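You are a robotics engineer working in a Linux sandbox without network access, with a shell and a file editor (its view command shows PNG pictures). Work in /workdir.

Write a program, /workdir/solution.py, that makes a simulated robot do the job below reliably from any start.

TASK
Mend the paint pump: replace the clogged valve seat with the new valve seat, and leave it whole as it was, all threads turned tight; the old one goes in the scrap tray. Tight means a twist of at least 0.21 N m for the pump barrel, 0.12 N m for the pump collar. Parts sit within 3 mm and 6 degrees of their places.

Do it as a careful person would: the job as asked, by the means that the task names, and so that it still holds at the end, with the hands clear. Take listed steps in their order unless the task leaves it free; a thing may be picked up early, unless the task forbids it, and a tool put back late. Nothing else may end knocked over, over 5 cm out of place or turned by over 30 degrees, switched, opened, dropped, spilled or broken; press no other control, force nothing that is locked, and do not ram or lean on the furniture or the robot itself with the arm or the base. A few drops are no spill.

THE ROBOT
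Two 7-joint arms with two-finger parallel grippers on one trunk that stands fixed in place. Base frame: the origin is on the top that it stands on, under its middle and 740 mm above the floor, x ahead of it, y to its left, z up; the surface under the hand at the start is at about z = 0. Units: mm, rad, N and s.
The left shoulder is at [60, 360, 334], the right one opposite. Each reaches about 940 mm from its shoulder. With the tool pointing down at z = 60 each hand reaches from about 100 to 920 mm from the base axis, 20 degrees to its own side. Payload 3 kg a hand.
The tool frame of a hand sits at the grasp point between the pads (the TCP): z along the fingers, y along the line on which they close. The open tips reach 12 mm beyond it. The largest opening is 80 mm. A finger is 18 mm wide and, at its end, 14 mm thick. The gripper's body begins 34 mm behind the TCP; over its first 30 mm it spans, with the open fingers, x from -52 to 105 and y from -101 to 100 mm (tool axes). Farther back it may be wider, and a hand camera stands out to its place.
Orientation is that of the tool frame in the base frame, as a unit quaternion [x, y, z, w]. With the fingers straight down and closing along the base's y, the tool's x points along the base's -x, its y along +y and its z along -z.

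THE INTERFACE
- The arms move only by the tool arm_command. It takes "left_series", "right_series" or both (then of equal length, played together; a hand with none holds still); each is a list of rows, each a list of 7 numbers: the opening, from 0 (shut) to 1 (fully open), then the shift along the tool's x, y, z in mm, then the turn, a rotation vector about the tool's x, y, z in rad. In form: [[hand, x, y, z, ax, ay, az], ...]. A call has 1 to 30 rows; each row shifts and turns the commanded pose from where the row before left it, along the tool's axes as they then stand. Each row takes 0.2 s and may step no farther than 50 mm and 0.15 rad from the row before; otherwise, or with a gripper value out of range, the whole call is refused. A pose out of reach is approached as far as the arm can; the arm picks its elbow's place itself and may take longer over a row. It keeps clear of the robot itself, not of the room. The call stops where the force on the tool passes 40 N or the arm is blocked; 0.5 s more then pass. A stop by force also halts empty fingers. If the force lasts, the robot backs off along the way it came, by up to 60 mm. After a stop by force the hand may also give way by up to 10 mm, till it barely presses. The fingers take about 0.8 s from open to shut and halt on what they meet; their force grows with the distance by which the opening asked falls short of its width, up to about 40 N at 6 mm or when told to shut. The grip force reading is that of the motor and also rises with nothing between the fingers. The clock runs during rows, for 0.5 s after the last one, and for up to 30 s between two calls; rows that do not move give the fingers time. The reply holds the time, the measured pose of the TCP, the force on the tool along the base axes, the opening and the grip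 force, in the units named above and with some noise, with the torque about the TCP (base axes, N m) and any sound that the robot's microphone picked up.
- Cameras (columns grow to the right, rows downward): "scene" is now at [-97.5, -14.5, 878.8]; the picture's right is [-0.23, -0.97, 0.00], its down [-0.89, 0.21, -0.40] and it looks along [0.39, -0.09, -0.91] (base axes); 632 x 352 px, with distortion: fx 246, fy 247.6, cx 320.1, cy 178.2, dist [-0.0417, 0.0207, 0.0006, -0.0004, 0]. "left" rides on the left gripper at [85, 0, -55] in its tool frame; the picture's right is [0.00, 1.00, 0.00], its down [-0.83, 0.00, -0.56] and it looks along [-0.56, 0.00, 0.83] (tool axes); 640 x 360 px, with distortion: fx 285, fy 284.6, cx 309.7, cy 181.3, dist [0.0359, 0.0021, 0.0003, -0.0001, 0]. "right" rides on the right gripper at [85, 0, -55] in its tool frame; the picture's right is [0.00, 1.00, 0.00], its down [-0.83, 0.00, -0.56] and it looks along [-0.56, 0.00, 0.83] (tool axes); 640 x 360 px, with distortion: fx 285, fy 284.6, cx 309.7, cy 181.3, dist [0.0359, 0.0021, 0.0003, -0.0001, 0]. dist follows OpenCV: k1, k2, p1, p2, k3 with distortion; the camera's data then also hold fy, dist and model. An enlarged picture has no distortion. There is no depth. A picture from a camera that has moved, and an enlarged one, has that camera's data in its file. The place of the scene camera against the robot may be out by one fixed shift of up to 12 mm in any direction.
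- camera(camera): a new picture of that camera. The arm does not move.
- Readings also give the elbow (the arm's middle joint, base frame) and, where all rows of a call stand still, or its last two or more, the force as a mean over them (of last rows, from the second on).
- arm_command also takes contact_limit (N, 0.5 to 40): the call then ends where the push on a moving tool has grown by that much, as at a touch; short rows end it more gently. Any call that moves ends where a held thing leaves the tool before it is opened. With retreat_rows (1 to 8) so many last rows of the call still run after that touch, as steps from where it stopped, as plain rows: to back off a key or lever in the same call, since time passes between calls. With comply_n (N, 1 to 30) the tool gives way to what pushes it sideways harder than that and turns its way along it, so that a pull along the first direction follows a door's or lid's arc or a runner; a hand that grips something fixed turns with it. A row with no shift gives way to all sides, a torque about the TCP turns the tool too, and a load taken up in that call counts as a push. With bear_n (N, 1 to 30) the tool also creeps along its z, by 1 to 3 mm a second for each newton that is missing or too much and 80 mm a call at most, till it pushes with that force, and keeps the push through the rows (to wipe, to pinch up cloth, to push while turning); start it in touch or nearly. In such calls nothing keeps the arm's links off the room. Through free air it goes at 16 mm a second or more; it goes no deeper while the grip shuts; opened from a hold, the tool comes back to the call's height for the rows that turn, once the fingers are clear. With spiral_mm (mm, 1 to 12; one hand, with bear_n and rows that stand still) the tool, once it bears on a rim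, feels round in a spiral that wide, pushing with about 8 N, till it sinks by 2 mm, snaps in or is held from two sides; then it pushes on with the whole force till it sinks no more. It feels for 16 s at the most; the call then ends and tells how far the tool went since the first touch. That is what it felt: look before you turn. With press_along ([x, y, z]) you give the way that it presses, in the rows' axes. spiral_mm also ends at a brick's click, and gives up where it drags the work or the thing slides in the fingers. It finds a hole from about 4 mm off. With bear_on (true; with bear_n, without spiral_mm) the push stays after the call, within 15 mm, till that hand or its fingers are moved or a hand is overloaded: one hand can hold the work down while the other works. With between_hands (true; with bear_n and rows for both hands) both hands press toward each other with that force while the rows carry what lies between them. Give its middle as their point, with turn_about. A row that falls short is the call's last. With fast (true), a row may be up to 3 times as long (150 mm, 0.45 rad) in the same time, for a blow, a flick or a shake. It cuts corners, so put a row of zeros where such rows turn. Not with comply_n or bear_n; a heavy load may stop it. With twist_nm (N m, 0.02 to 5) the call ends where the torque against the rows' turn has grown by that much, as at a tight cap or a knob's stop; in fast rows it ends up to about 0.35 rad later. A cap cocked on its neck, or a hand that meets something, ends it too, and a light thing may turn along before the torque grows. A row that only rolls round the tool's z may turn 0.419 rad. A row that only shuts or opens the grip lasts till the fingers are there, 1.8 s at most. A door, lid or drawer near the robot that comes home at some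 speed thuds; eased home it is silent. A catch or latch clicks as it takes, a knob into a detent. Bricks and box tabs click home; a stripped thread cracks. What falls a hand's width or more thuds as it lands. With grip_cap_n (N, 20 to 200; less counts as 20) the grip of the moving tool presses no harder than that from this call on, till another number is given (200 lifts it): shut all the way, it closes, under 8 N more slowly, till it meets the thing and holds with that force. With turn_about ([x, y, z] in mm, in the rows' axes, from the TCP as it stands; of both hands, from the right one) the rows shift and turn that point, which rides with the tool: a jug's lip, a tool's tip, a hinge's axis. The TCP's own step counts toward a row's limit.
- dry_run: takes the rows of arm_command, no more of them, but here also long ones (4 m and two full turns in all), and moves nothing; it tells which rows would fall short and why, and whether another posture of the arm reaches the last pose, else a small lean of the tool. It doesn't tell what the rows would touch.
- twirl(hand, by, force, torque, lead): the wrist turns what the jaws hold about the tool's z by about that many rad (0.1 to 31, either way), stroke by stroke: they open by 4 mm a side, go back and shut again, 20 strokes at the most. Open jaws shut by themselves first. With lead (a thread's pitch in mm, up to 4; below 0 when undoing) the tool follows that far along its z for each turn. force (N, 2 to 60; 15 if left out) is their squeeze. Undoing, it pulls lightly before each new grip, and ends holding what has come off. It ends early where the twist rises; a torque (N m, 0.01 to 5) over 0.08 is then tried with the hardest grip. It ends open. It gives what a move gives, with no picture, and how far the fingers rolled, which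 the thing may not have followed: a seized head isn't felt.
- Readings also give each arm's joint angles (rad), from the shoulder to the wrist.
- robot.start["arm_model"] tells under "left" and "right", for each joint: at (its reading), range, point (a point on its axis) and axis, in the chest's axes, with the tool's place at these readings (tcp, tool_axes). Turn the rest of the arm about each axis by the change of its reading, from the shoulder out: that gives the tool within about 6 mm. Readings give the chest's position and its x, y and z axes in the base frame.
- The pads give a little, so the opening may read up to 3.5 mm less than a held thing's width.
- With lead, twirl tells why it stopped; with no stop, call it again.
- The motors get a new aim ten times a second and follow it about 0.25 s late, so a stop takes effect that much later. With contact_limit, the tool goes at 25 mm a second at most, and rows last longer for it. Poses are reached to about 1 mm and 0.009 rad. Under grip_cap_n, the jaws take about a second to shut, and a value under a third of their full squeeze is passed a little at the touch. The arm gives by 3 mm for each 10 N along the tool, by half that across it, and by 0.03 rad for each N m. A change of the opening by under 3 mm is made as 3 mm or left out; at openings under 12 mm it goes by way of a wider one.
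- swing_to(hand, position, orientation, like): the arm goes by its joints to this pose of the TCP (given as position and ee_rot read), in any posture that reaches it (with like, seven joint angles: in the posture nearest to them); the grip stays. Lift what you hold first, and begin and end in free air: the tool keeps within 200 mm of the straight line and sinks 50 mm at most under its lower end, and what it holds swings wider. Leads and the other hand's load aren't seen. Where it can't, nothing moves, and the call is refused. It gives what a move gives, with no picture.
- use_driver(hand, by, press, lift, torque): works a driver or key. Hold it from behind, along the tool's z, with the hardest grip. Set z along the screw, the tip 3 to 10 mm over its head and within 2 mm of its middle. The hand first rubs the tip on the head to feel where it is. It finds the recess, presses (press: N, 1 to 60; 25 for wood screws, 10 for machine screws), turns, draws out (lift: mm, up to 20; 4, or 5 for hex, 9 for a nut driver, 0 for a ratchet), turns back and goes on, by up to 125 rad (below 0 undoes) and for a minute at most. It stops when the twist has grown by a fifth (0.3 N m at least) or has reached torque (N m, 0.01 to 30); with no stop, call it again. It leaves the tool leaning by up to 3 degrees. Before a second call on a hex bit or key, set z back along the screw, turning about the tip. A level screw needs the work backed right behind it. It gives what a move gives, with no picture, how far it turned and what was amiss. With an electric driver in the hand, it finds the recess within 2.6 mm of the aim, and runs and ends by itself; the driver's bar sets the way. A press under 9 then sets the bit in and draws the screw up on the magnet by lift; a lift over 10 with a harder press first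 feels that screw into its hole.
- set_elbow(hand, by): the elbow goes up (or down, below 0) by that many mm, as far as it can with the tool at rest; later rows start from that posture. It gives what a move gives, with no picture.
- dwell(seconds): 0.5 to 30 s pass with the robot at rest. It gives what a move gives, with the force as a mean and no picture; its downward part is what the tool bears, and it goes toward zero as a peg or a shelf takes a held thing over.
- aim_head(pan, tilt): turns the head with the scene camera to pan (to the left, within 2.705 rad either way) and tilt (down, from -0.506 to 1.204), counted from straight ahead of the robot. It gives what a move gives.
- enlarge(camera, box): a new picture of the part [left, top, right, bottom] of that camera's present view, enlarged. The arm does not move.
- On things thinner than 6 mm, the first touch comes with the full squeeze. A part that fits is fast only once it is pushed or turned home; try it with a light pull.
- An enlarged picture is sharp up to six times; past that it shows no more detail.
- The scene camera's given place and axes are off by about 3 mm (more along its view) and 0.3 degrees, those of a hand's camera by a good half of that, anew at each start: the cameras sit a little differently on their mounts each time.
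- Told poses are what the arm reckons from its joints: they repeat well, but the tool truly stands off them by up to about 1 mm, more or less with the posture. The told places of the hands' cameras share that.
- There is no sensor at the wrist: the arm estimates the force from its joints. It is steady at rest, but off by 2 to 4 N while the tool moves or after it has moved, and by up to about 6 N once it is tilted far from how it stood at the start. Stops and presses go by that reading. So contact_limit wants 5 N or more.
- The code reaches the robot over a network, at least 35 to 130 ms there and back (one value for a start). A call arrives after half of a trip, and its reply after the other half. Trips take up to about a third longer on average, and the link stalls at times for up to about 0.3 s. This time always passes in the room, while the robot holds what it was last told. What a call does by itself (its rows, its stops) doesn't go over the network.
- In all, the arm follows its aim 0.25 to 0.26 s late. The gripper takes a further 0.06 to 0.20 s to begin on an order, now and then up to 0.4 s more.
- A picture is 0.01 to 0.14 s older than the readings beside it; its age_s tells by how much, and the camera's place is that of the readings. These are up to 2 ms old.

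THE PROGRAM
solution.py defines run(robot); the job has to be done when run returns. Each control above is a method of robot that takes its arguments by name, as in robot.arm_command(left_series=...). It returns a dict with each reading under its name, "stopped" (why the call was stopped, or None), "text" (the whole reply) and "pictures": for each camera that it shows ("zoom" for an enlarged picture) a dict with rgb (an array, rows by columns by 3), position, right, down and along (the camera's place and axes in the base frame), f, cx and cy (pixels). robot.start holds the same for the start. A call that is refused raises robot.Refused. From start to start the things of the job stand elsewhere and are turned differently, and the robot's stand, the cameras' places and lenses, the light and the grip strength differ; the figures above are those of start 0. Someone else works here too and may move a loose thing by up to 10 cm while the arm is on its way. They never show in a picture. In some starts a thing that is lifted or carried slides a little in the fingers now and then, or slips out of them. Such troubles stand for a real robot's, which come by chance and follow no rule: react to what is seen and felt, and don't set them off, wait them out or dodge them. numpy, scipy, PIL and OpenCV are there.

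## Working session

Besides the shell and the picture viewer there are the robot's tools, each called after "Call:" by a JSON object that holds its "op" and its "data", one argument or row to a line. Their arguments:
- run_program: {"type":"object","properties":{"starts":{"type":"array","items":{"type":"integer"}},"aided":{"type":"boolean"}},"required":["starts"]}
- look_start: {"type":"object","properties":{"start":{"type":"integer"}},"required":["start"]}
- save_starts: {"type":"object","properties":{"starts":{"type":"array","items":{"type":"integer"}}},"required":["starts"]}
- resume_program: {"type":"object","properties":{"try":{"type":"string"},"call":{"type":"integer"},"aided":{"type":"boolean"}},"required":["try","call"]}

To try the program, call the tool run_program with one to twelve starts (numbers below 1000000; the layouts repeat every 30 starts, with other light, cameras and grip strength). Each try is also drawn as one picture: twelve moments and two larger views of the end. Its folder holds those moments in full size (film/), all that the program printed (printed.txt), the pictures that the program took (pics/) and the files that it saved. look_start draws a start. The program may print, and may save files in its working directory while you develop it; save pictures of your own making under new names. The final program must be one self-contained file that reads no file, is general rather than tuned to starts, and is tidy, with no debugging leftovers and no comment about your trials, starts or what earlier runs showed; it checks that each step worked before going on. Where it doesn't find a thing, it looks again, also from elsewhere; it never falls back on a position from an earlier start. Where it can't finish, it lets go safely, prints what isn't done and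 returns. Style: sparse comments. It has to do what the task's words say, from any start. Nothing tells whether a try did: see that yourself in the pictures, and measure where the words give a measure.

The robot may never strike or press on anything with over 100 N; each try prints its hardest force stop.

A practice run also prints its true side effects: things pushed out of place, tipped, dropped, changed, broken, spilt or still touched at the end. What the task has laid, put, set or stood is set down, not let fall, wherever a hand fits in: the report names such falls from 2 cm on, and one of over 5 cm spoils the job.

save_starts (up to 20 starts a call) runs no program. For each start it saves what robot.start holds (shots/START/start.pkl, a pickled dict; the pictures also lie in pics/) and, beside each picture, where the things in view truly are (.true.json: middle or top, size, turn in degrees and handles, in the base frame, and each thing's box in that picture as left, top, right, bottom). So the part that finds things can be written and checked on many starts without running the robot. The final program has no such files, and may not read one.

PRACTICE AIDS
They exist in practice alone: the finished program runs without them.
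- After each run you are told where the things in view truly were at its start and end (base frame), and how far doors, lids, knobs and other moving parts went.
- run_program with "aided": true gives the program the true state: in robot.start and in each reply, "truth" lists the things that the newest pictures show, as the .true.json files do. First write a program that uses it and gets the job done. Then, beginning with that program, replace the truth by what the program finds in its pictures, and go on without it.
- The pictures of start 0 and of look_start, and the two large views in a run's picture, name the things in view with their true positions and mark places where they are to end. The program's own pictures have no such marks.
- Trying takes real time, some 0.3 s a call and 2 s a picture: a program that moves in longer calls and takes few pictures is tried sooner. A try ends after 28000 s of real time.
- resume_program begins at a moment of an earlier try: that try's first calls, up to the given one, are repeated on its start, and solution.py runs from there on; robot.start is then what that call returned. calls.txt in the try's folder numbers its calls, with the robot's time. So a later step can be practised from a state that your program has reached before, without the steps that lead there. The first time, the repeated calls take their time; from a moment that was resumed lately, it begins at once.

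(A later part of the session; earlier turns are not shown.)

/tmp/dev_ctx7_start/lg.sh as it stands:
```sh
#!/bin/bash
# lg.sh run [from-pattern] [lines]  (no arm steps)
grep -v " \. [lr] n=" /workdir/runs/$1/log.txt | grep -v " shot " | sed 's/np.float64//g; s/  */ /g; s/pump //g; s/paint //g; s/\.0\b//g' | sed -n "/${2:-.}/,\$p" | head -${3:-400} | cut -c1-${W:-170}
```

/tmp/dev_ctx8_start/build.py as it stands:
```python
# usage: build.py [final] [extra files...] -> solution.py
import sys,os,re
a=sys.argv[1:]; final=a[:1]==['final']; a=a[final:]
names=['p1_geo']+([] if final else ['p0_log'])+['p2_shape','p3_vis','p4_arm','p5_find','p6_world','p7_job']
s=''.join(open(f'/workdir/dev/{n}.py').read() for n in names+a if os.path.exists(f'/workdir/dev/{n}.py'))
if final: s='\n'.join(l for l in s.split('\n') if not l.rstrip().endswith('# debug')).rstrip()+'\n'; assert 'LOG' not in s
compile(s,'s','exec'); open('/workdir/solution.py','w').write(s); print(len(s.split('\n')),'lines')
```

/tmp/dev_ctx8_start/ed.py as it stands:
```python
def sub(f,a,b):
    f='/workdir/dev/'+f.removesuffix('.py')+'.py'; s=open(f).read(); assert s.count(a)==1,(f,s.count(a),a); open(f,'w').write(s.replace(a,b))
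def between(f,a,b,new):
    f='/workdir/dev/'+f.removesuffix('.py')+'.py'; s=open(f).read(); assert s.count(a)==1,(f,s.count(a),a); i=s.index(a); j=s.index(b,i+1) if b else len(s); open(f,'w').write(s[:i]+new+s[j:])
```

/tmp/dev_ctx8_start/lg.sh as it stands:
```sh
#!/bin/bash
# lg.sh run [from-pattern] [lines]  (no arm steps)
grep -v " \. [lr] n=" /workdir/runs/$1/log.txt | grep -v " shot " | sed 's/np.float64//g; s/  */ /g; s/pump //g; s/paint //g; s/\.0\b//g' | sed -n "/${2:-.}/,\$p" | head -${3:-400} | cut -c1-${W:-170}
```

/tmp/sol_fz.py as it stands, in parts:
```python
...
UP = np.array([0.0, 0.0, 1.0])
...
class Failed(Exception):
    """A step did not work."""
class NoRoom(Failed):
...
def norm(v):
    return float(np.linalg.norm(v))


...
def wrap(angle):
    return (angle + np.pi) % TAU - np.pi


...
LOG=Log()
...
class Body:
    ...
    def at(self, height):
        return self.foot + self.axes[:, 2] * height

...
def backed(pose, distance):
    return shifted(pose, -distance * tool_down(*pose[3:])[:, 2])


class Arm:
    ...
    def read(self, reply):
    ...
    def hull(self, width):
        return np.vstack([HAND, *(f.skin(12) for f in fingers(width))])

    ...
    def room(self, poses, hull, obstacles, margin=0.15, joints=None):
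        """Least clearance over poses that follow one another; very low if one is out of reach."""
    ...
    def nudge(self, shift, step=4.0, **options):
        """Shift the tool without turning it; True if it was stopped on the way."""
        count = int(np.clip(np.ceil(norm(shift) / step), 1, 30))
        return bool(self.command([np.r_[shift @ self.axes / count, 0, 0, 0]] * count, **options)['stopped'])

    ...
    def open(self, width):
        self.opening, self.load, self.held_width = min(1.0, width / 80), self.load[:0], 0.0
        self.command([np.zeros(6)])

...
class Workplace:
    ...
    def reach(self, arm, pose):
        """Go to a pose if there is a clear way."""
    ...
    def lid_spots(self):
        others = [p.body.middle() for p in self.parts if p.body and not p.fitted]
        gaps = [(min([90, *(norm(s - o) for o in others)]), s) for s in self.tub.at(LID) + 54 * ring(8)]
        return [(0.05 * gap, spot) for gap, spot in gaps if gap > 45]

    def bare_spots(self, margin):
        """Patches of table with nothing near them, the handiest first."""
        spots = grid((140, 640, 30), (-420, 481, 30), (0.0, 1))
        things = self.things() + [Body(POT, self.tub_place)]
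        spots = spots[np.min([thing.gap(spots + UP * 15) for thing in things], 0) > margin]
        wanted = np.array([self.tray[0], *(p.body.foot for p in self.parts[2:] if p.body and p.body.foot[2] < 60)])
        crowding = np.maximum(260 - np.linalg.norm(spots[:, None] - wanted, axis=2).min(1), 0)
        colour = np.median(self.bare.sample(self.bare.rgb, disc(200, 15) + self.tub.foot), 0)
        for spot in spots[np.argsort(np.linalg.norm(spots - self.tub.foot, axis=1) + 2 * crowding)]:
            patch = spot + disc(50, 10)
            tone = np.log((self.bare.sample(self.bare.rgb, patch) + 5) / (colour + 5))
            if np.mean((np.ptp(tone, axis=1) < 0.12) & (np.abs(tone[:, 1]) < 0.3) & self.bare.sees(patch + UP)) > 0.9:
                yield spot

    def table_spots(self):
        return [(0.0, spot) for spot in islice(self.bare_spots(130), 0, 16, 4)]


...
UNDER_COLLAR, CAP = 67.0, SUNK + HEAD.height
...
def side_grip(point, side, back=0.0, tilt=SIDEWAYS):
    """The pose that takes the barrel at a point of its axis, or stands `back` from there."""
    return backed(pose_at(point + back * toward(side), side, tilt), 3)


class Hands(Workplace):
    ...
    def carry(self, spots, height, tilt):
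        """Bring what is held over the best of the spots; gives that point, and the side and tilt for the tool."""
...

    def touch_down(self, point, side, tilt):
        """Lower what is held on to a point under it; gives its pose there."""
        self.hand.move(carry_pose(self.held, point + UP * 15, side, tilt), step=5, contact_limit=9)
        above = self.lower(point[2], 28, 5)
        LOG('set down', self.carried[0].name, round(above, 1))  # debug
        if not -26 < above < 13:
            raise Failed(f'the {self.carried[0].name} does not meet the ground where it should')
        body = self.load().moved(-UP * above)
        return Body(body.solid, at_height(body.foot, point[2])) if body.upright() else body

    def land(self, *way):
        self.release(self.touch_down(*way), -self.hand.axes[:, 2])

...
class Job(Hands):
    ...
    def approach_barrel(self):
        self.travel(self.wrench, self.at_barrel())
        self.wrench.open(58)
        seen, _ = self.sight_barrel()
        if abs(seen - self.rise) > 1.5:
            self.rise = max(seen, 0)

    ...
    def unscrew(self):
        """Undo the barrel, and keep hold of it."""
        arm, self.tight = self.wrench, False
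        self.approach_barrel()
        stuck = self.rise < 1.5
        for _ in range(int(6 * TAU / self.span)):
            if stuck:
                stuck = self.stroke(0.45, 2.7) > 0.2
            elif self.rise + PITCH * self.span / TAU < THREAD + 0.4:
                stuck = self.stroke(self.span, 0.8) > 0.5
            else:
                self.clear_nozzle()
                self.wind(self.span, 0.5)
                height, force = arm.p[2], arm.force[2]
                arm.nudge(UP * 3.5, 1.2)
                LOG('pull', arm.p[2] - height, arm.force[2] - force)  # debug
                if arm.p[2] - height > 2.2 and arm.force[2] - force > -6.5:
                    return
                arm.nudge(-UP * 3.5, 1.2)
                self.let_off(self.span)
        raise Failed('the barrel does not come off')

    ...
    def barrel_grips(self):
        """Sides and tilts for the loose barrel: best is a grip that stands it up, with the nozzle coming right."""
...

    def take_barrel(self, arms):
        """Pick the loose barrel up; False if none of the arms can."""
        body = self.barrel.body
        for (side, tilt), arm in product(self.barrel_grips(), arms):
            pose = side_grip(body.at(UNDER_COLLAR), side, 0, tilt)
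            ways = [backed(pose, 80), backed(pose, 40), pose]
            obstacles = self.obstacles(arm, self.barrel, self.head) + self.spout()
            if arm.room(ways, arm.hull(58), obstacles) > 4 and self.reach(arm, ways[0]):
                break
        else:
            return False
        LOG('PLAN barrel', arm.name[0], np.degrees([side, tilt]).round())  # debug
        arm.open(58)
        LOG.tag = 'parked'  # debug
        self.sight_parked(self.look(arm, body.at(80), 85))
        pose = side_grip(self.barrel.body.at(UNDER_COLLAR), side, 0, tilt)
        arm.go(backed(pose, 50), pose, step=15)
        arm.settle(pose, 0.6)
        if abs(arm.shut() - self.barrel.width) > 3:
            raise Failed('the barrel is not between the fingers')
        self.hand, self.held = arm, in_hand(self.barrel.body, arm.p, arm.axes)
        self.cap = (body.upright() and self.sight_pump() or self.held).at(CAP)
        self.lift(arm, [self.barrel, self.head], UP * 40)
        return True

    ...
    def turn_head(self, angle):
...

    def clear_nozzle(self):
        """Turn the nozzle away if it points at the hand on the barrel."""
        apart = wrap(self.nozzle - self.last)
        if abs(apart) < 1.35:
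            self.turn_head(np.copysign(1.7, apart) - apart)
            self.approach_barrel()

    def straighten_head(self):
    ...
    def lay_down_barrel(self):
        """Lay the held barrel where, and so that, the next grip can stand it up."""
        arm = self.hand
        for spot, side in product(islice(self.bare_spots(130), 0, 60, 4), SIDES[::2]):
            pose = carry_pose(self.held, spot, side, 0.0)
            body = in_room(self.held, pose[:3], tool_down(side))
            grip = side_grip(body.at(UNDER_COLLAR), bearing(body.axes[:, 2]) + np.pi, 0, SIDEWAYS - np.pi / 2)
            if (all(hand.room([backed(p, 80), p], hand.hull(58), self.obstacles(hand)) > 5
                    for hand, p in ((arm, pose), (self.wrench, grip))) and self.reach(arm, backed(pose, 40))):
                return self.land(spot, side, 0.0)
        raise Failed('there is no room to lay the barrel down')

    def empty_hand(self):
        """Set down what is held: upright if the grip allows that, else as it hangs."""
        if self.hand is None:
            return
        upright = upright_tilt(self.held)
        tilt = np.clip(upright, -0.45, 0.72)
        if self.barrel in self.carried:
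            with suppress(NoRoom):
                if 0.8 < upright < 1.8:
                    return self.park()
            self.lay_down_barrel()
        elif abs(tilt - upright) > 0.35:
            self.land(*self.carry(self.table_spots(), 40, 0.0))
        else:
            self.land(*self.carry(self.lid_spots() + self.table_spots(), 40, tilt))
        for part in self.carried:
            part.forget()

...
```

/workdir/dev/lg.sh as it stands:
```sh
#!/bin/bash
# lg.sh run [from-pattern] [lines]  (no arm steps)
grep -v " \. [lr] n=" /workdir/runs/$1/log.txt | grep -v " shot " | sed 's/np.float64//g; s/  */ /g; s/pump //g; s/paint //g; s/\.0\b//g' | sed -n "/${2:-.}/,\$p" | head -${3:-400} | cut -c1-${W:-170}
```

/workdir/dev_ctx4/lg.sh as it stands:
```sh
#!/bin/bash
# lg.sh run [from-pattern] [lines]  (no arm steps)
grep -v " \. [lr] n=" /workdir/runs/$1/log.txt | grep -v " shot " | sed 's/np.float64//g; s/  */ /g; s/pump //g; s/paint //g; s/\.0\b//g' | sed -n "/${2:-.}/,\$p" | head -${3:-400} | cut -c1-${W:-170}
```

Call:
{"op": "run_program", "data": {
  "starts": [120,121,122,123,124,125,126,127],
  "aided": true
}}

```text
start 120: the program ran to its end; ended at 672 s after 477 calls; force stops 0; side effects: none; picture: runs/042_start120/film.png
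truly, at the start (base frame, mm): valve seat middle [371.0, -109.0, 10.0], turned 58.0 degrees; pump barrel middle [350.0, 100.0, 178.0], turned -90.0 degrees; pump collar middle [350.0, 100.0, 222.0], turned -90.0 degrees; pump head middle [350.0, 79.0, 270.0], turned -90.0 degrees; pump scrap top [188.0, -114.0, 4.0], turned -144.0 degrees; leaflet middle [615.0, 11.0, 133.0], turned -88.0 degrees
truly, at the end (base frame, mm): pump plunger middle [349.0, 101.0, 236.0], turned -91.0 degrees; pump barrel middle [350.0, 100.0, 186.0], turned -26.0 degrees; pump collar middle [350.0, 100.0, 230.0], turned -26.0 degrees; pump head middle [349.0, 80.0, 270.0], turned -91.0 degrees; clogged valve seat middle [189.0, -115.0, 14.0], turned -119.0 degrees; pump scrap top [188.0, -114.0, 4.0], turned -144.0 degrees; paint tub middle [350.0, 100.0, 72.0], turned -90.0 degrees; leaflet middle [615.0, 11.0, 133.0], turned -88.0 degrees; scrap tray middle [188.0, -114.0, 14.0], turned -144.0 degrees
barrel set on; stopping here
['INJECT drop barrel [350. 275. 277.]', "TROUBLE the barrel slipped from the left hand ['mend:2080', "]

start 121: the program ran to its end; ended at 692 s after 461 calls; force stops 0; side effects: none; picture: runs/042_start121/film.png
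truly, at the start (base frame, mm): valve seat middle [119.0, -14.0, 10.0], turned -70.0 degrees; pump barrel middle [300.0, 50.0, 178.0], turned -90.0 degrees; pump collar middle [300.0, 50.0, 222.0], turned -90.0 degrees; pump head middle [300.0, 29.0, 270.0], turned -90.0 degrees; pump scrap top [180.0, -144.0, 4.0], turned -80.0 degrees; leaflet middle [589.0, -190.0, 133.0], turned -90.0 degrees
truly, at the end (base frame, mm): pump plunger middle [300.0, 50.0, 236.0], turned -90.0 degrees; pump barrel middle [300.0, 50.0, 186.0], turned -95.0 degrees; pump collar middle [300.0, 50.0, 230.0], turned -94.0 degrees; pump head middle [301.0, 30.0, 270.0], turned -90.0 degrees; clogged valve seat middle [178.0, -147.0, 14.0], turned -90.0 degrees; pump scrap top [180.0, -144.0, 4.0], turned -80.0 degrees; paint tub middle [300.0, 50.0, 72.0], turned -90.0 degrees; scrap tray middle [180.0, -144.0, 14.0], turned -80.0 degrees; leaflet middle [589.0, -190.0, 133.0], turned -90.0 degrees
barrel set on; stopping here
["TROUBLE the new seat is not where it was ['mend:2092', 'inse"]

start 122: the program ran to its end; ended at 713 s after 398 calls; force stops 0; side effects: none; picture: runs/042_start122/film.png
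truly, at the start (base frame, mm): pump barrel middle [250.0, 100.0, 178.0], turned -90.0 degrees; pump collar middle [250.0, 100.0, 222.0], turned -90.0 degrees; pump head middle [250.0, 79.0, 270.0], turned -90.0 degrees; pump scrap top [291.0, -91.0, 4.0], turned -110.0 degrees; easel back leg middle [853.0, 301.0, 553.0], turned to -0.0 degrees (shut 0.0, open 30.0); leaflet middle [531.0, 25.0, 133.0], turned -94.0 degrees
truly, at the end (base frame, mm): poppet cage middle [250.0, 101.0, 165.0], turned -89.0 degrees; spring middle [250.0, 101.0, 189.0], turned -89.0 degrees; pump plunger middle [178.0, 393.0, 21.0], turned -142.0 degrees; pump collar middle [171.0, 402.0, 21.0], turned 38.0 degrees; pump head middle [183.0, 353.0, 16.0], turned -143.0 degrees; clogged valve seat middle [250.0, 101.0, 146.0], turned -89.0 degrees; pump scrap top [291.0, -91.0, 4.0], turned -110.0 degrees
truly, parts that move: easel back leg turns from 0 (shut) to 30 (open) degrees: -0 at the start, -0 to -0 on the way, -0 at the end
Not done: the barrel cannot be stood on the table; the old seat is not in the scrap tray; the new seat is not fitted; the pump is not whole; the threads are not known to be tight
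['INJECT drop barrel [260. 273. 277.]', "TROUBLE the barrel slipped from the left hand ['mend:2080', ", "TROUBLE the barrel cannot be stood on the table ['mend:2082'", "TROUBLE the barrel cannot be stood on the table ['mend:2082'", "TROUBLE the barrel cannot be stood on the table ['mend:2082'", "TROUBLE the barrel cannot be stood on the table ['mend:2082'"]

start 123: the program ran to its end; ended at 894 s after 550 calls; force stops 0; side effects: none; picture: runs/042_start123/film.png
truly, at the start (base frame, mm): valve seat middle [416.0, 18.0, 10.0], turned 115.0 degrees; pump barrel middle [350.0, 150.0, 178.0], turned -90.0 degrees; pump collar middle [350.0, 150.0, 222.0], turned -90.0 degrees; pump head middle [350.0, 129.0, 270.0], turned -90.0 degrees; pump scrap top [161.0, 1.0, 4.0], turned 46.0 degrees; leaflet middle [603.0, 67.0, 133.0], turned -93.0 degrees; paint tub middle [350.0, 150.0, 72.0], turned -90.0 degrees
truly, at the end (base frame, mm): valve seat middle [350.0, 149.0, 146.0], turned 160.0 degrees; steel poppet middle [351.0, 150.0, 159.0], turned -105.0 degrees; poppet cage middle [388.0, 188.0, 142.0], turned -91.0 degrees; spring middle [388.0, 188.0, 166.0], turned -91.0 degrees; pump barrel middle [248.0, 325.0, 20.0], turned 123.0 degrees; pump collar middle [214.0, 297.0, 21.0], turned 123.0 degrees; pump head middle [175.0, 291.0, 25.0], turned 132.0 degrees; clogged valve seat middle [165.0, 1.0, 14.0], turned -165.0 degrees; pump scrap top [161.0, 1.0, 4.0], turned 46.0 degrees
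Not done: the barrel cannot be stood on the table; the pump is not whole; the threads are not known to be tight
['INJECT drop barrel [351. 153. 316.]', "TROUBLE the barrel slipped from the left hand ['mend:2094', ", "TROUBLE the barrel cannot be stood on the table ['mend:2082'", "TROUBLE the barrel cannot be stood on the table ['mend:2082'", "TROUBLE the barrel cannot be stood on the table ['mend:2082'", "TROUBLE the barrel cannot be stood on the table ['mend:2082'"]

start 124: the program ran to its end; ended at 940 s after 682 calls; force stops 0; side effects: none; picture: runs/042_start124/film.png
truly, at the start (base frame, mm): valve seat middle [331.0, 19.0, 10.0], turned -172.0 degrees; pump barrel middle [300.0, 150.0, 178.0], turned -90.0 degrees; pump collar middle [300.0, 150.0, 222.0], turned -90.0 degrees; pump head middle [300.0, 129.0, 270.0], turned -90.0 degrees; pump scrap top [245.0, -118.0, 4.0], turned -129.0 degrees; leaflet middle [499.0, -31.0, 133.0], turned -89.0 degrees; easel back leg middle [903.0, 351.0, 553.0], turned to -0.0 degrees (shut 0.0, open 30.0)
truly, at the end (base frame, mm): pump plunger middle [300.0, 150.0, 236.0], turned -105.0 degrees; pump barrel middle [300.0, 150.0, 186.0], turned -175.0 degrees; pump collar middle [300.0, 150.0, 230.0], turned -175.0 degrees; pump head middle [295.0, 131.0, 270.0], turned -104.0 degrees; clogged valve seat middle [246.0, -120.0, 14.0], turned -90.0 degrees; pump scrap top [245.0, -118.0, 4.0], turned -129.0 degrees; paint tub middle [300.0, 150.0, 72.0], turned -90.0 degrees; leaflet middle [499.0, -31.0, 133.0], turned -89.0 degrees; scrap tray middle [245.0, -118.0, 14.0], turned -129.0 degrees
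truly, parts that move: easel back leg turns from 0 (shut) to 30 (open) degrees: -0 at the start, -0 to -0 on the way, -0 at the end
barrel set on; stopping here
['INJECT drop barrel [353. 302. 244.]', "TROUBLE the barrel slipped from the left hand ['mend:2080', "]

start 125: the program ran to its end; ended at 598 s after 410 calls; force stops 0; side effects: none; picture: runs/042_start125/film.png
truly, at the start (base frame, mm): valve seat middle [466.0, -20.0, 10.0], turned 120.0 degrees; pump barrel middle [350.0, 100.0, 178.0], turned -90.0 degrees; pump collar middle [350.0, 100.0, 222.0], turned -90.0 degrees; pump head middle [350.0, 79.0, 270.0], turned -90.0 degrees; pump scrap top [176.0, -73.0, 4.0], turned -69.0 degrees; leaflet middle [630.0, -155.0, 133.0], turned -97.0 degrees
truly, at the end (base frame, mm): valve seat middle [351.0, 100.0, 146.0], turned 151.0 degrees; pump plunger middle [350.0, 101.0, 236.0], turned -89.0 degrees; pump barrel middle [350.0, 100.0, 186.0], turned -94.0 degrees; pump collar middle [350.0, 100.0, 230.0], turned -94.0 degrees; pump head middle [351.0, 80.0, 270.0], turned -89.0 degrees; clogged valve seat middle [177.0, -76.0, 14.0], turned -58.0 degrees; pump scrap top [176.0, -73.0, 4.0], turned -69.0 degrees; paint tub middle [350.0, 100.0, 72.0], turned -90.0 degrees; scrap tray middle [176.0, -73.0, 14.0], turned -69.0 degrees; leaflet middle [630.0, -155.0, 133.0], turned -97.0 degrees
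barrel set on; stopping here
[]

start 126: the program ran to its end; ended at 1373 s after 921 calls; force stops 0; side effects: none; picture: runs/042_start126/film.png
truly, at the start (base frame, mm): valve seat middle [169.0, 157.0, 10.0], turned 17.0 degrees; pump barrel middle [300.0, 150.0, 178.0], turned -90.0 degrees; pump collar middle [300.0, 150.0, 222.0], turned -90.0 degrees; pump head middle [300.0, 129.0, 270.0], turned -90.0 degrees; pump scrap top [174.0, -61.0, 4.0], turned -166.0 degrees; leaflet middle [562.0, -113.0, 133.0], turned -99.0 degrees
truly, at the end (base frame, mm): valve seat middle [275.0, 124.0, 146.0], turned 16.0 degrees; steel poppet middle [275.0, 123.0, 159.0], turned -90.0 degrees; poppet cage middle [328.0, 125.0, 142.0], turned -114.0 degrees; spring middle [328.0, 125.0, 166.0], turned -92.0 degrees; pump barrel middle [409.0, 300.0, 46.0], turned 165.0 degrees; pump collar middle [409.0, 300.0, 90.0], turned 165.0 degrees; pump head middle [403.0, 319.0, 112.0], turned 107.0 degrees; clogged valve seat middle [173.0, -63.0, 14.0], turned -45.0 degrees; pump scrap top [174.0, -61.0, 4.0], turned -166.0 degrees
Not done: the barrel cannot be stood on the table; the pump is not whole; the threads are not known to be tight
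['INJECT drop barrel [382. 302. 146.]', "TROUBLE the barrel slipped from the left hand ['mend:2080', ", "TROUBLE the barrel cannot be stood on the table ['mend:2094'", "TROUBLE the barrel cannot be stood on the table ['mend:2094'", "TROUBLE the barrel cannot be stood on the table ['mend:2094'", "TROUBLE the barrel cannot be stood on the table ['mend:2094'"]

start 127: the program ran to its end; ended at 451 s after 305 calls; force stops 1, the hardest at 42 N; side effects: pump head is still touched; picture: runs/042_start127/film.png
truly, at the start (base frame, mm): valve seat middle [446.0, -45.0, 10.0], turned -130.0 degrees; pump barrel middle [350.0, 150.0, 178.0], turned -90.0 degrees; pump collar middle [350.0, 150.0, 222.0], turned -90.0 degrees; pump head middle [350.0, 129.0, 270.0], turned -90.0 degrees; pump scrap top [358.0, -174.0, 4.0], turned -116.0 degrees; leaflet middle [639.0, -36.0, 133.0], turned -89.0 degrees; paint tub middle [350.0, 150.0, 72.0], turned -90.0 degrees; scrap tray middle [358.0, -174.0, 14.0], turned -116.0 degrees; easel back leg middle [953.0, 351.0, 553.0], turned to -0.0 degrees (shut 0.0, open 30.0)
truly, at the end (base frame, mm): valve seat middle [446.0, -45.0, 10.0], turned -130.0 degrees; poppet cage middle [277.0, 190.0, 136.0], turned -169.0 degrees; spring middle [376.0, 225.0, 10.0], turned -125.0 degrees; pump plunger middle [321.0, 631.0, 405.0], turned -123.0 degrees; pump barrel middle [347.0, 634.0, 344.0], turned 170.0 degrees; pump collar middle [330.0, 632.0, 385.0], turned 170.0 degrees; pump head middle [296.0, 612.0, 432.0], turned -120.0 degrees; clogged valve seat middle [290.0, 149.0, 134.0], turned -114.0 degrees; pump scrap top [358.0, -174.0, 4.0], turned -116.0 degrees
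truly, parts that move: easel back leg turns from 0 (shut) to 30 (open) degrees: -0 at the start, -0 to -0 on the way, -0 at the end
Not done: the barrel does not meet the ground where it should; the old seat is not in the scrap tray; the new seat is not fitted; the pump is not whole; the threads are not known to be tight
['INJECT drop barrel [351. 153. 290.]', "TROUBLE the left arm was held up ['mend:2080', 'take_off_bar", 'TROUBLE the barrel does not meet the ground where it should ', 'TROUBLE the barrel does not meet the ground where it should ', 'TROUBLE the barrel does not meet the ground where it should ', 'TROUBLE the barrel does not meet the ground where it should ']
```

```bash
cd /workdir; W=160 dev/lg.sh 042_start126 INJECT 400 | grep -v "identify\|follow\|  tub\| tub \[\|leaflet" | head -90
```

```text
 300.5 INJECT drop barrel [382. 302. 146.]
 306.4 TROUBLE the barrel slipped from the left hand ['mend:2080', 'take_off_barrel:1921', 'park:1903', 'travel:1047', 'reach:1040', 'travel:734', 'go:709', 'mo
 322.6 barrel on the tub 0.14087271196514292
 352.3 found barrel [360.41 348.43 19.68] [(89, (0.53)), (89, (0.53)), (89, (0.53)), (88, (0.53)), (90, (0.52))] [('barrel', [363, 350, 20], 122, 88)]
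 352.3 parked [402.09 374.24 18.82] 0.78 [('barrel', [363, 350, 20], 122, 88), ('head', [287, 316, 38], 124, 91)]
 359.8 stack spring [-0.26 -0.34 1.09] 3 0.66 [('spring', [300, 150, 189], -90, 0)]
 359.8 stack cage [0.44 0.08 1.67] 0 0.84 [('poppet cage', [300, 150, 165], -90, 0)]
 359.8 PLAN strokes l [ 60. 150.]
 365.5 PLAN barrel l [-148. -17.]
 367.7 parked [402.27 374.42 18.82] 0.7 [('barrel', [363, 350, 20], 122, 88), ('head', [287, 316, 38], 124, 91)]
 388 set down barrel 1.4
 423.9 found barrel [433.64 299.14 20.26] [(89, (0.54)), (89, (0.54)), (89, (0.54)), (88, (0.52)), (90, (0.5))] [('barrel', [431, 299, 20], -89, 88)]
 423.9 parked [384.68 298.71 19. ] 0.65 [('barrel', [431, 299, 20], -89, 88), ('head', [509, 288, 38], -91, 89)]
 430.4 PLAN barrel l [180. -24.]
 432.4 parked [385.45 299.42 19. ] 0.7 [('barrel', [431, 299, 20], -89, 88), ('head', [509, 288, 38], -91, 89)]
 441.9 PLAN parking [410. 300. 0.] [60. 65.]
 453.2 cap [-0.53 0.07 0.35] 0.84 lean 0.4 [('barrel', [410, 300, 90], 165, 0), ('head', [404, 318, 157], 107, 1)]
 459.4 set down barrel 0.9
 462.3 parked [409.36 299.47 0. ] 0.62 [('barrel', [409, 300, 46], 165, 0), ('head', [403, 319, 112], 107, 0)]
 462.3 nozzle 108.31735831239757
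 478.1 PLAN cag r [0. 0. 0.]
 480.3 take cage [299.8 149.25 164.5 ] True [('poppet cage', [300, 150, 165], -90, 0)]
 489.3 gripped [-0.77 -0.88 0. ] 24.8
 495.8 held cage [0. 0. 0.] tilt 0 [0.82 0.8 0.75]
 501.8 set down cage 0.3
 506.2 PLAN pop r [0. 0. 0.]
 508.2 take poppet [300.27 148.92 159. ] True [('steel poppet', [300, 149, 159], -90, 0)]
 523.1 gripped [-0.52 -0.56 0. ] 14.5
 528.6 held poppet [-0.38 0.12 -0.08] tilt -1.8 [0.43 0.44 0.39]
 534.5 set down poppet -0.1
 538.8 PLAN old r [0. 9. 9.]
 541.1 take old seat [300.01 149. 146. ] True [('clogged valve seat', [300, 149, 146], -90, 0)]
 548.6 gripped [-0.17 -0.25 -0.03] 17.8
 555.8 held old seat [0. 0. 0.] tilt -0 [0.77 0.68 0.63]
 555.8 tray 292 0.9950771
 561.8 set down old seat -0.1
 570.1 PLAN new r [30. -9. -9.]
 571.9 take new seat [168.9 156.77 10. ] True [('valve seat', [169, 157, 10], 17, 0)]
 583.1 gripped [-0.19 -0.91 0.03] 17.5
 592.6 held new seat [0. 0. 0.] tilt 0 [0.89 0.8 0.75]
 595.2 held new seat [0. 0. 0.] tilt 0 [0.84 0.77 0.72]
 602.5 insert new seat 0.2 [ 0.51 0.52 136.19]
 605.8 stack new seat [-0.68 -0.2 1.45] 1 0.84 [('valve seat', [300, 150, 146], 17, 0)]
 609 PLAN pop r [0. 0. 0.]
 611.3 take poppet [261.76 188.02 133. ] True [('steel poppet', [262, 189, 133], -90, 0)]
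 616.9 gripped [-0.38 -0.33 -0. ] 14.2
 621.5 held poppet [0. 0. 0.] tilt 0 [0.63 0.57 0.59]
 623.9 held poppet [-1.64 -0.28 0.86] tilt -0.4 [0.53 0.61 0.65]
 631 insert poppet 0.7 [ 0.32 0.27 150.76]
 633.3 stack poppet [0.16 0.32 1.47] 0 0.9 [('steel poppet', [301, 150, 159], -90, 0)]
 635.9 PLAN cag r [0. 0. 0.]
 637.9 take cage [353.43 149.88 141.5 ] True [('poppet cage', [353, 150, 142], -90, 0)]
 652.3 gripped [-0.65 -0.42 0.01] 24.8
 657.5 held cage [0. 0. 0.] tilt 0 [0.78 0.74 0.7 ]
 659.9 held cage [0. 0. 0.] tilt 0 [0.8 0.73 0.68]
 675.3 insert cage -0.2 [ 1.01 0.5 146.8 ]
 678.6 stack spring [0.81 0.74 0.08] 0 0.79 [('spring', [301, 150, 189], -90, 0)]
 678.6 stack cage [0.63 0.16 0.47] 0 0.88 [('poppet cage', [301, 150, 165], -90, 0)]
 711 PLAN cag r [0. 0. 0.]
 712.8 take cage [300.36 149.4 164.5 ] True [('poppet cage', [301, 150, 165], -90, 0)]
 727.3 gripped [ 0.11 -0.43 0. ] 24.8
 734 held cage [-0.07 -0.11 0.64] tilt -0.3 [0.62 0.83 0.78]
 740.2 set down cage 0.8
 744.7 PLAN tub r [-25. -25.]
 764.8 TROUBLE the barrel cannot be stood on the table ['mend:2094', 'put_on_barrel:1988', 'move_barrel:1971', 'give_up_on:1635']
 782.2 barrel on the tub 0.039253295300894164
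 812.2 found barrel [409.67 300.63 49. ] [(0, (0.5)), (0, (0.45)), (30, (0.31)), (30, (0.31)), (11, (0.3))] [('barrel', [409, 300, 46], 165, 0)]
 812.2 parked [409.62 300.63 0. ] 0.66 [('barrel', [409, 300, 46], 165, 0), ('head', [403, 319, 112], 107, 0)]
 812.2 nozzle 108.61583985928338
 819.4 stack poppet [ 0.45 -0.06 0.45] 1 0.77 [('steel poppet', [275, 122, 159], -90, 0)]
 837.2 PLAN tub r [25. 27.]
 855 PLAN cag r [0. 0. 0.]
 857 take cage [354.15 146.44 141.5 ] True [('poppet cage', [354, 147, 142], -90, 0)]
 866.1 gripped [-0.48 -0.56 -0.01] 24.8
 871.4 held cage [-0.29 -0.4 -0.18] tilt -0.7 [0.66 0.71 0.66]
 873.8 held cage [0. 0. 0.] tilt -0 [0.76 0.7 0.65]
 884.6 insert cage -0.5 [ 0.09 0.89 146.64]
 888.1 stack spring [ 0.25 1.01 -0.43] 2 0.63 [('spring', [300, 148, 189], -90, 0)]
 888.1 stack cage [-0.09 0.55 0.08] 0 0.88 [('poppet cage', [300, 148, 165], -90, 0)]
 917.5 PLAN cag r [0. 0. 0.]
 919.3 take cage [299.59 147.25 164.5 ] True [('poppet cage', [300, 148, 165], -90, 0)]
 926.7 gripped [-0.5 -0.29 -0. ] 24.4
 933.5 held cage [-0.41 0.05 -0.53] tilt -0.8 [0.71 0.81 0.79]
 939.2 set down cage 0.1
 943.6 PLAN tub r [-25. -22.]
 960.2 TROUBLE the barrel cannot be stood on the table ['mend:2094', 'put_on_barrel:1988', 'move_barrel:1971', 'give_up_on:1635']
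 977.6 barrel on the tub 0.025891162182522846
1007.3 found barrel [409.72 300.56 49. ] [(0, (0.51)), (1, (0.47)), (29, (0.29)), (29, (0.29)), (28, (0.29))] [('barrel', [409, 300, 46], 165, 0)]
1007.3 parked [409.76 300.56 0. ] 0.68 [('barrel', [409, 300, 46], 165, 0), ('head', [403, 319, 112], 107, 0)]
1007.3 nozzle 108.79731526369008
```

```bash
cd /workdir && for s in 122 123 127; do echo == $s; W=160 dev/lg.sh 042_start$s INJECT 400 | grep -v "identify\|follow\|  tub\| tub \[\|leaflet" | head -24; done
```

```text
== 122
 305.6 INJECT drop barrel [260. 273. 277.]
 309.6 TROUBLE the barrel slipped from the left hand ['mend:2080', 'take_off_barrel:1921', 'park:1903', 'travel:1047', 'reach:1040', 'travel:734', 'go:709', 'mo
 322.3 barrel on the tub 0.17827409364228355
 396.1 found barrel [146.45 434.47 21.19] [(88, (0.53)), (88, (0.53)), (90, (0.44)), (90, (0.44)), (87, (0.4))] [('barrel', [143, 437, 20], 38, 88)]
 396.1 parked [115.77 472.68 19.78] 0.81 [('barrel', [143, 437, 20], 38, 88), ('head', [183, 353, 16], -143, 92)]
 407.9 stack spring [-0.09 0.8 -0.69] 0 0.8 [('spring', [250, 101, 189], -89, 0)]
 407.9 stack cage [-0.13 0.78 -0.53] 0 0.89 [('poppet cage', [250, 101, 165], -89, 0)]
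 407.9 PLAN strokes l [ 50. 150.]
 407.9 TROUBLE the barrel cannot be stood on the table ['mend:2082', 'move_barrel:1971', 'give_up_on:1635']
 423 barrel on the tub 0.1860517762590441
 494.1 found barrel [146.07 434.16 21.19] [(88, (0.53)), (88, (0.53)), (90, (0.46)), (90, (0.44)), (87, (0.39))] [('barrel', [143, 437, 20], 38, 88)]
 494.1 parked [115.41 472.28 19.9 ] 0.8 [('barrel', [143, 437, 20], 38, 88), ('head', [183, 353, 16], -143, 92)]
 504.9 stack spring [ 0.41 0.91 -0.94] 0 0.8 [('spring', [250, 101, 189], -89, 0)]
 504.9 stack cage [-0.08 0.8 -0.56] 0 0.9 [('poppet cage', [250, 101, 165], -89, 0)]
 504.9 PLAN strokes l [ 50. 150.]
 504.9 TROUBLE the barrel cannot be stood on the table ['mend:2082', 'move_barrel:1971', 'give_up_on:1635']
 520.4 tuck left [-0.84 -0.63 -0. 2.37 0. 1.41 -0.05] [300.8 629.2 450. ]
 520.4 barrel on the tub 0.17443966968647398
 584.9 found barrel [146.32 434.54 21.73] [(88, (0.54)), (88, (0.54)), (90, (0.44)), (90, (0.44)), (85, (0.41))] [('barrel', [143, 437, 20], 38, 88)]
 584.9 parked [115.62 472.73 20.38] 0.8 [('barrel', [143, 437, 20], 38, 88), ('head', [183, 353, 16], -143, 92)]
 595.5 stack spring [-0.15 0.78 -0.55] 0 0.81 [('spring', [250, 101, 189], -89, 0)]
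 595.5 stack cage [-0.16 0.79 -0.46] 0 0.9 [('poppet cage', [250, 101, 165], -89, 0)]
 595.5 PLAN strokes l [ 50. 150.]
 595.5 TROUBLE the barrel cannot be stood on the table ['mend:2082', 'move_barrel:1971', 'give_up_on:1635']
== 123
 564.3 INJECT drop barrel [351. 153. 316.]
 568.6 TROUBLE the barrel slipped from the left hand ['mend:2094', 'put_on_barrel:1994', 'travel:1047', 'reach:1040', 'travel:734', 'go:709', 'move:702', 'comma
 582.2 tuck left [-0.84 -0.63 -0. 2.36 -0. 1.41 -0.06] [300.1 629.8 450.3]
 582.2 barrel on the tub 0.10019588350373865
 628.9 found barrel [246.06 322.13 21.9 ] [(90, (0.55)), (90, (0.49)), (88, (0.46)), (88, (0.46)), (86, (0.46))] [('barrel', [248, 325, 20], 123, 88)]
 628.9 parked [284.25 352.84 21.9 ] 0.78 [('barrel', [248, 325, 20], 123, 88), ('head', [175, 291, 25], 132, 90)]
 636.1 stack spring [0.03 0.09 2.38] 3 0.71 [('spring', [350, 149, 189], -91, 0)]
 636.1 stack cage [-0.03 -0.26 1.09] 0 0.89 [('poppet cage', [350, 149, 165], -91, 0)]
 636.1 PLAN strokes l [ 70. 150.]
 640.1 PLAN cag l [240. 0. 0.]
 642.2 take cage [349.69 148.4 164.5 ] True [('poppet cage', [350, 149, 165], -91, 0)]
 651.7 gripped [-0.47 -0.3 0. ] 24.6
 658.2 held cage [0. 0. 0.] tilt -0 [0.88 0.83 0.77]
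 664.7 set down cage -0.1
 667.9 TROUBLE the barrel cannot be stood on the table ['mend:2082', 'move_barrel:1971', 'give_up_on:1635']
 680.6 barrel on the tub -0.06619554073447667
 726.2 found barrel [246.04 322.2 21.9 ] [(90, (0.57)), (90, (0.5)), (88, (0.47)), (88, (0.47)), (86, (0.45))] [('barrel', [248, 325, 20], 123, 88)]
 726.2 parked [284.12 353.03 21.9 ] 0.8 [('barrel', [248, 325, 20], 123, 88), ('head', [175, 291, 25], 132, 90)]
 734.4 stack poppet [0.55 0.48 1.15] 0 0.79 [('steel poppet', [351, 150, 159], -105, 0)]
 734.4 PLAN strokes l [ 70. 150.]
 734.4 TROUBLE the barrel cannot be stood on the table ['mend:2082', 'move_barrel:1971', 'give_up_on:1635']
 749.6 barrel on the tub -0.06091123939488434
 796.4 found barrel [246.06 322.01 21.9 ] [(90, (0.56)), (90, (0.49)), (87, (0.47)), (88, (0.47)), (88, (0.47))] [('barrel', [248, 325, 20], 123, 88)]
 796.4 parked [284.24 352.73 21.9 ] 0.78 [('barrel', [248, 325, 20], 123, 88), ('head', [175, 291, 25], 132, 90)]
== 127
 321.7 INJECT drop barrel [351. 153. 290.]
 325.2 PLAN parking [290. 300. 0.] [50. 65.]
 328.2 TROUBLE the left arm was held up ['mend:2080', 'take_off_barrel:1921', 'park:1903', 'travel:1047', 'reach:1040', 'travel:734', 'go:710']
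 335.1 PLAN parking [350. 330. 0.] [70. 65.]
 344.6 cap [ 11.22 -14.46 -0.31] 0.21 lean 11.2 [('barrel', [366, 286, 48], -160, 39), ('head', [350, 307, 112], -98, 30)]
 344.6 PLAN parking [350. 330. 0.] [70. 65.]
 347.6 cap [ 17.07 -11.57 -0.55] 0.31 lean 13.3 [('barrel', [366, 283, 47], -160, 41), ('head', [351, 306, 111], -97, 31)]
 347.6 PLAN parking [350. 330. 0.] [70. 65.]
 350.3 cap [ 11.01 -15.2 -0.17] 0.23 lean 11.1 [('barrel', [366, 282, 47], -161, 41), ('head', [350, 306, 111], -97, 31)]
 354.5 set down barrel 27.6
 354.5 TROUBLE the barrel does not meet the ground where it should ['empty_hand:2146', 'park:1906', 'touch_down:1569']
 361.5 PLAN parking [350. 330. 0.] [70. 65.]
 371.1 cap [ 9.17 -12.68 -1.69] 0.21 lean 9 [('barrel', [358, 269, 46], -161, 45), ('head', [352, 309, 116], -88, 46)]
 371.1 PLAN parking [350. 330. 0.] [70. 65.]
 373.9 cap [ 8.58 -13.16 -1.92] 0.21 lean 11.2 [('barrel', [358, 268, 46], -161, 44), ('head', [353, 309, 118], -88, 46)]
 373.9 PLAN parking [350. 330. 0.] [70. 65.]
 376.8 cap [ 13.43 -13.05 -0.5 ] 0.16 lean 11.7 [('barrel', [358, 268, 46], -160, 44), ('head', [352, 309, 117], -89, 46)]
 381 set down barrel 28.8
 381 TROUBLE the barrel does not meet the ground where it should ['empty_hand:2146', 'park:1906', 'touch_down:1569']
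 387.9 PLAN parking [350. 330. 0.] [70. 65.]
 397.5 cap [ 7.83 -13.06 -1.61] 0.2 lean 8.9 [('barrel', [358, 269, 46], -162, 45), ('head', [353, 311, 117], -88, 47)]
 397.5 PLAN parking [350. 330. 0.] [70. 65.]
 400.2 cap [ 12.66 -14.04 -0.27] 0.19 lean 10.8 [('barrel', [358, 268, 47], -162, 43), ('head', [353, 308, 118], -88, 47)]
 400.2 PLAN parking [350. 330. 0.] [70. 65.]
```

```bash
cd /workdir && python3 - <<'E'
exec(open('dev/ed.py').read())
sub('p7_job','''    def touch_down(self, point, side, tilt):
        """Lower what is held on to a point under it; gives its pose there."""''','''    def touch_down(self, point, side, tilt, leeway=13):
        """Lower what is held on to a point under it; gives its pose there."""''')
sub('p7_job','''        if not -26 < above < 13:
            raise Failed(f'the {self.carried[0].name} does not meet''','''        if not -26 < above < leeway:
            self.hand.nudge(UP * 40, 10)
            raise NoRoom(f'the {self.carried[0].name} does not meet''')
sub('p7_job',"return self.land(spot, side, 0.0)","return self.land(spot, side, 0.0, 60)")
sub('p7_job',"self.land(*self.carry(self.table_spots(), 40, 0.0))","self.land(*self.carry(self.table_spots(), 40, 0.0), 60)")
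sub('p7_job',"self.land(*self.carry(self.lid_spots() + self.table_spots(), 40, tilt))","self.land(*self.carry(self.lid_spots() + self.table_spots(), 40, tilt), 60)")
sub('p7_job','''    def take_barrel(self, arms):
        """Pick the loose barrel up; False if none of the arms can."""
        body = self.barrel.body
        for (side, tilt), arm in product(self.barrel_grips(), arms):
            pose = side_grip(body.at(UNDER_COLLAR), side, 0, tilt)
            ways = [backed(pose, 80), backed(pose, 40), pose]
            obstacles = self.obstacles(arm, self.barrel, self.head) + self.spout()
            if arm.room(ways, arm.hull(58), obstacles) > 4 and self.reach(arm, ways[0]):
                break
        else:
            return False
        LOG''','''    def reach_barrel(self, arms):
        """Bring a hand near the loose barrel, first turning the nozzle away if only that is in its way."""
        for spout, (side, tilt), arm in product((self.spout(), []), self.barrel_grips(), arms):
            pose = side_grip(self.barrel.body.at(UNDER_COLLAR), side, 0, tilt)
            ways = [backed(pose, 80), backed(pose, 40), pose]
            if arm.room(ways, arm.hull(58), self.obstacles(arm, self.barrel, self.head) + spout) > 4:
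                if self.spout() and not spout:
                    self.clear_nozzle(side)
                if self.reach(arm, ways[0]):
                    return arm, side, tilt
        return None, None, None

    def take_barrel(self, arms):
        """Pick the loose barrel up; False if none of the arms can."""
        body, (arm, side, tilt) = self.barrel.body, self.reach_barrel(arms)
        if arm is None:
            return False
        LOG''')
sub('p7_job','''    def clear_nozzle(self):
        """Turn the nozzle away if it points at the hand on the barrel."""
        apart = wrap(self.nozzle - self.last)
        if abs(apart) < 1.35:
            self.turn_head(np.copysign(1.7, apart) - apart)
            self.approach_barrel()
''','''    def clear_nozzle(self, side):
        """Turn the nozzle away if it points at a hand that comes from this side; True if it did."""
        apart = wrap(self.nozzle - side)
        if abs(apart) < 1.35:
            self.turn_head(np.copysign(1.7, apart) - apart)
        return abs(apart) < 1.35
''')
sub('p7_job','''                self.clear_nozzle()
''','''                if self.clear_nozzle(self.last):
                    self.approach_barrel()
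''')
sub('p6_world','''        wanted = np.array([self.tray[0], *(p.body.foot for p in self.parts[2:] if p.body and p.body.foot[2] < 60)])
        crowding = np.maximum(260 - np.linalg.norm(spots[:, None] - wanted, axis=2).min(1), 0)
''','''        wanted = [self.tray[0], *(p.body.foot for p in self.parts[2:] if p.body and p.body.foot[2] < 60)]
        crowding = sum(np.maximum(berth - np.linalg.norm(spots[:, None] - points, axis=2).min(1), 0)
                       for berth, points in ((260, wanted), (350, [arm.base for arm in self.arms])))
''')
E
python3 dev/build.py && cp solution.py /tmp/sol_fz.py; (SOL=/tmp/sol_fz.py OMP_NUM_THREADS=1 python3 dev/fake.py 0 1 2 3 4 5 6 7 8 9 > /tmp/f1.txt 2>&1 &) ; SOL=/tmp/sol_fz.py OMP_NUM_THREADS=1 timeout 560 python3 dev/fake.py 10 11 12 13 14 15 16 17 18 19 > /tmp/f2.txt 2>&1; sleep 15; grep -hv "^Done" /tmp/f1.txt /tmp/f2.txt | cut -c1-200
```

```text
2200 lines
0 ok calls 236 sim 587 cpu 54 strokes l [ 80 150] parking [410 270 0] [80 65] cag l [60 0 0] pop l [60 0 0] old l [60 0 0] new l [30 0 0] pop l [30 0 0] cag l [30 0 0] barrel l [80 65]
1 ok calls 239 sim 609 cpu 65 strokes l [ 70 150] parking [410 180 0] [70 65] cag l [45 0 0] pop l [45 0 0] old l [30 0 0] new l [120 -26 -26] pop l  cag l  barrel l [70 65]
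2 ok calls 240 sim 621 cpu 67 strokes l [ 50 150] parking [410 330 0] [70 65] cag r  pop r  old r  new r [315 41 41] pop r [120 0 0] cag r [135 0 0] barrel l [70 65]
3 ok calls 239 sim 602 cpu 47 strokes l [ 70 150] parking [410 300 0] [70 65] cag l [75 0 0] pop l [60 0 0] old l [60 0 0] new l [135 -9 -9] pop l [60 0 0] cag l [60 0 0] barrel l [70 65]
4 ok calls 452 sim 939 cpu 81 strokes l [60 40] parking [410 270 0] [60 65] cag r  pop r  old l [345 9 9] new l [240 41 41] pop r  cag r  barrel l [60 65]
5 ok calls 236 sim 590 cpu 47 strokes l [ 80 150] parking [440 240 0] [80 65] cag l [60 0 0] pop l [60 0 0] old l [60 0 0] new l  pop l [15 0 0] cag l [15 0 0] barrel l [80 65]
6 ok calls 243 sim 621 cpu 58 strokes l [ 60 150] parking [410 270 0] [60 65] cag r  pop r  old r [0 9 9] new r [30 -9 -9] pop r  cag r  barrel l [60 65]
7 ok calls 237 sim 586 cpu 42 strokes l [ 70 150] parking [410 300 0] [70 65] cag l [75 0 0] pop l [60 0 0] old l [60 0 0] new l [45 0 0] pop l [45 0 0] cag l [45 0 0] barrel l [70 65]
8 ok calls 239 sim 609 cpu 45 strokes l [ 80 150] parking [440 240 0] [80 65] cag l [60 0 0] pop l [60 0 0] old l [60 0 0] new r [30 -9 -9] pop r [30 0 0] cag r [30 0 0] barrel l [80 65]
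9 ok calls 236 sim 588 cpu 42 strokes l [ 80 150] parking [500 150 0] [80 65] cag l [60 0 0] pop l [60 0 0] old l [60 0 0] new l [15 0 0] pop l [15 0 0] cag l [15 0 0] barrel l [80 65]
10 ok calls 254 sim 674 cpu 76 strokes l [ 30 140] parking [350 150 0] [50 65] cag r  pop r  old l [240 26 26] new l [285 34 34] pop r  cag r  barrel l [50 65]
11 ok calls 238 sim 600 cpu 49 strokes l [ 60 150] parking [380 240 0] [60 65] cag l [60 0 0] pop l [60 0 0] old l [45 9 9] new l [315 0 0] pop l [255 0 0] cag l [255 0 0] barrel l [60 65]
12 ok calls 245 sim 635 cpu 55 strokes l [ 60 150] parking [410 300 0] [60 65] cag r  pop r  old l [345 9 9] new r [30 0 0] pop r  cag r  barrel l [60 65]
13 ok calls 238 sim 600 cpu 48 strokes l [ 70 150] parking [410 300 0] [70 65] cag l [75 0 0] pop l [60 0 0] old l [60 0 0] new l [45 0 0] pop l [45 0 0] cag l [45 0 0] barrel l [70 65]
14 ok calls 333 sim 771 cpu 67 strokes l [60 70] parking [410 270 0] [60 65] cag r  pop r  old l [345 9 9] new r [ 30 -17 -17] pop r  cag r  barrel l [60 65]
15 ok calls 238 sim 594 cpu 45 strokes l [ 80 150] parking [470 210 0] [80 65] cag l [60 0 0] pop l [60 0 0] old l [60 0 0] new l [45 0 0] pop l [45 0 0] cag l [45 0 0] barrel l [80 65]
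16 ok calls 244 sim 641 cpu 60 strokes l [ 50 150] parking [410 120 0] [70 65] cag r  pop r  old l [345 9 9] new r [180 0 0] pop r [120 0 0] cag r [135 0 0] barrel l [70 65]
17 ok calls 241 sim 607 cpu 46 strokes l [ 60 150] parking [410 300 0] [80 65] cag r  pop r  old r [0 9 9] new r [330 0 0] pop r [330 0 0] cag r [330 0 0] barrel l [80 65]
18 ok calls 249 sim 651 cpu 57 strokes l [ 60 150] parking [410 270 0] [60 65] cag r  pop r  old l [345 9 9] new l [ 90 -26 -26] pop r  cag r  barrel l [60 65]
19 ok calls 237 sim 586 cpu 45 strokes l [ 70 150] parking [410 300 0] [70 65] cag l [75 0 0] pop l [60 0 0] old l [60 0 0] new l [30 0 0] pop l [30 0 0] cag l [30 0 0] barrel l [70 65]
```

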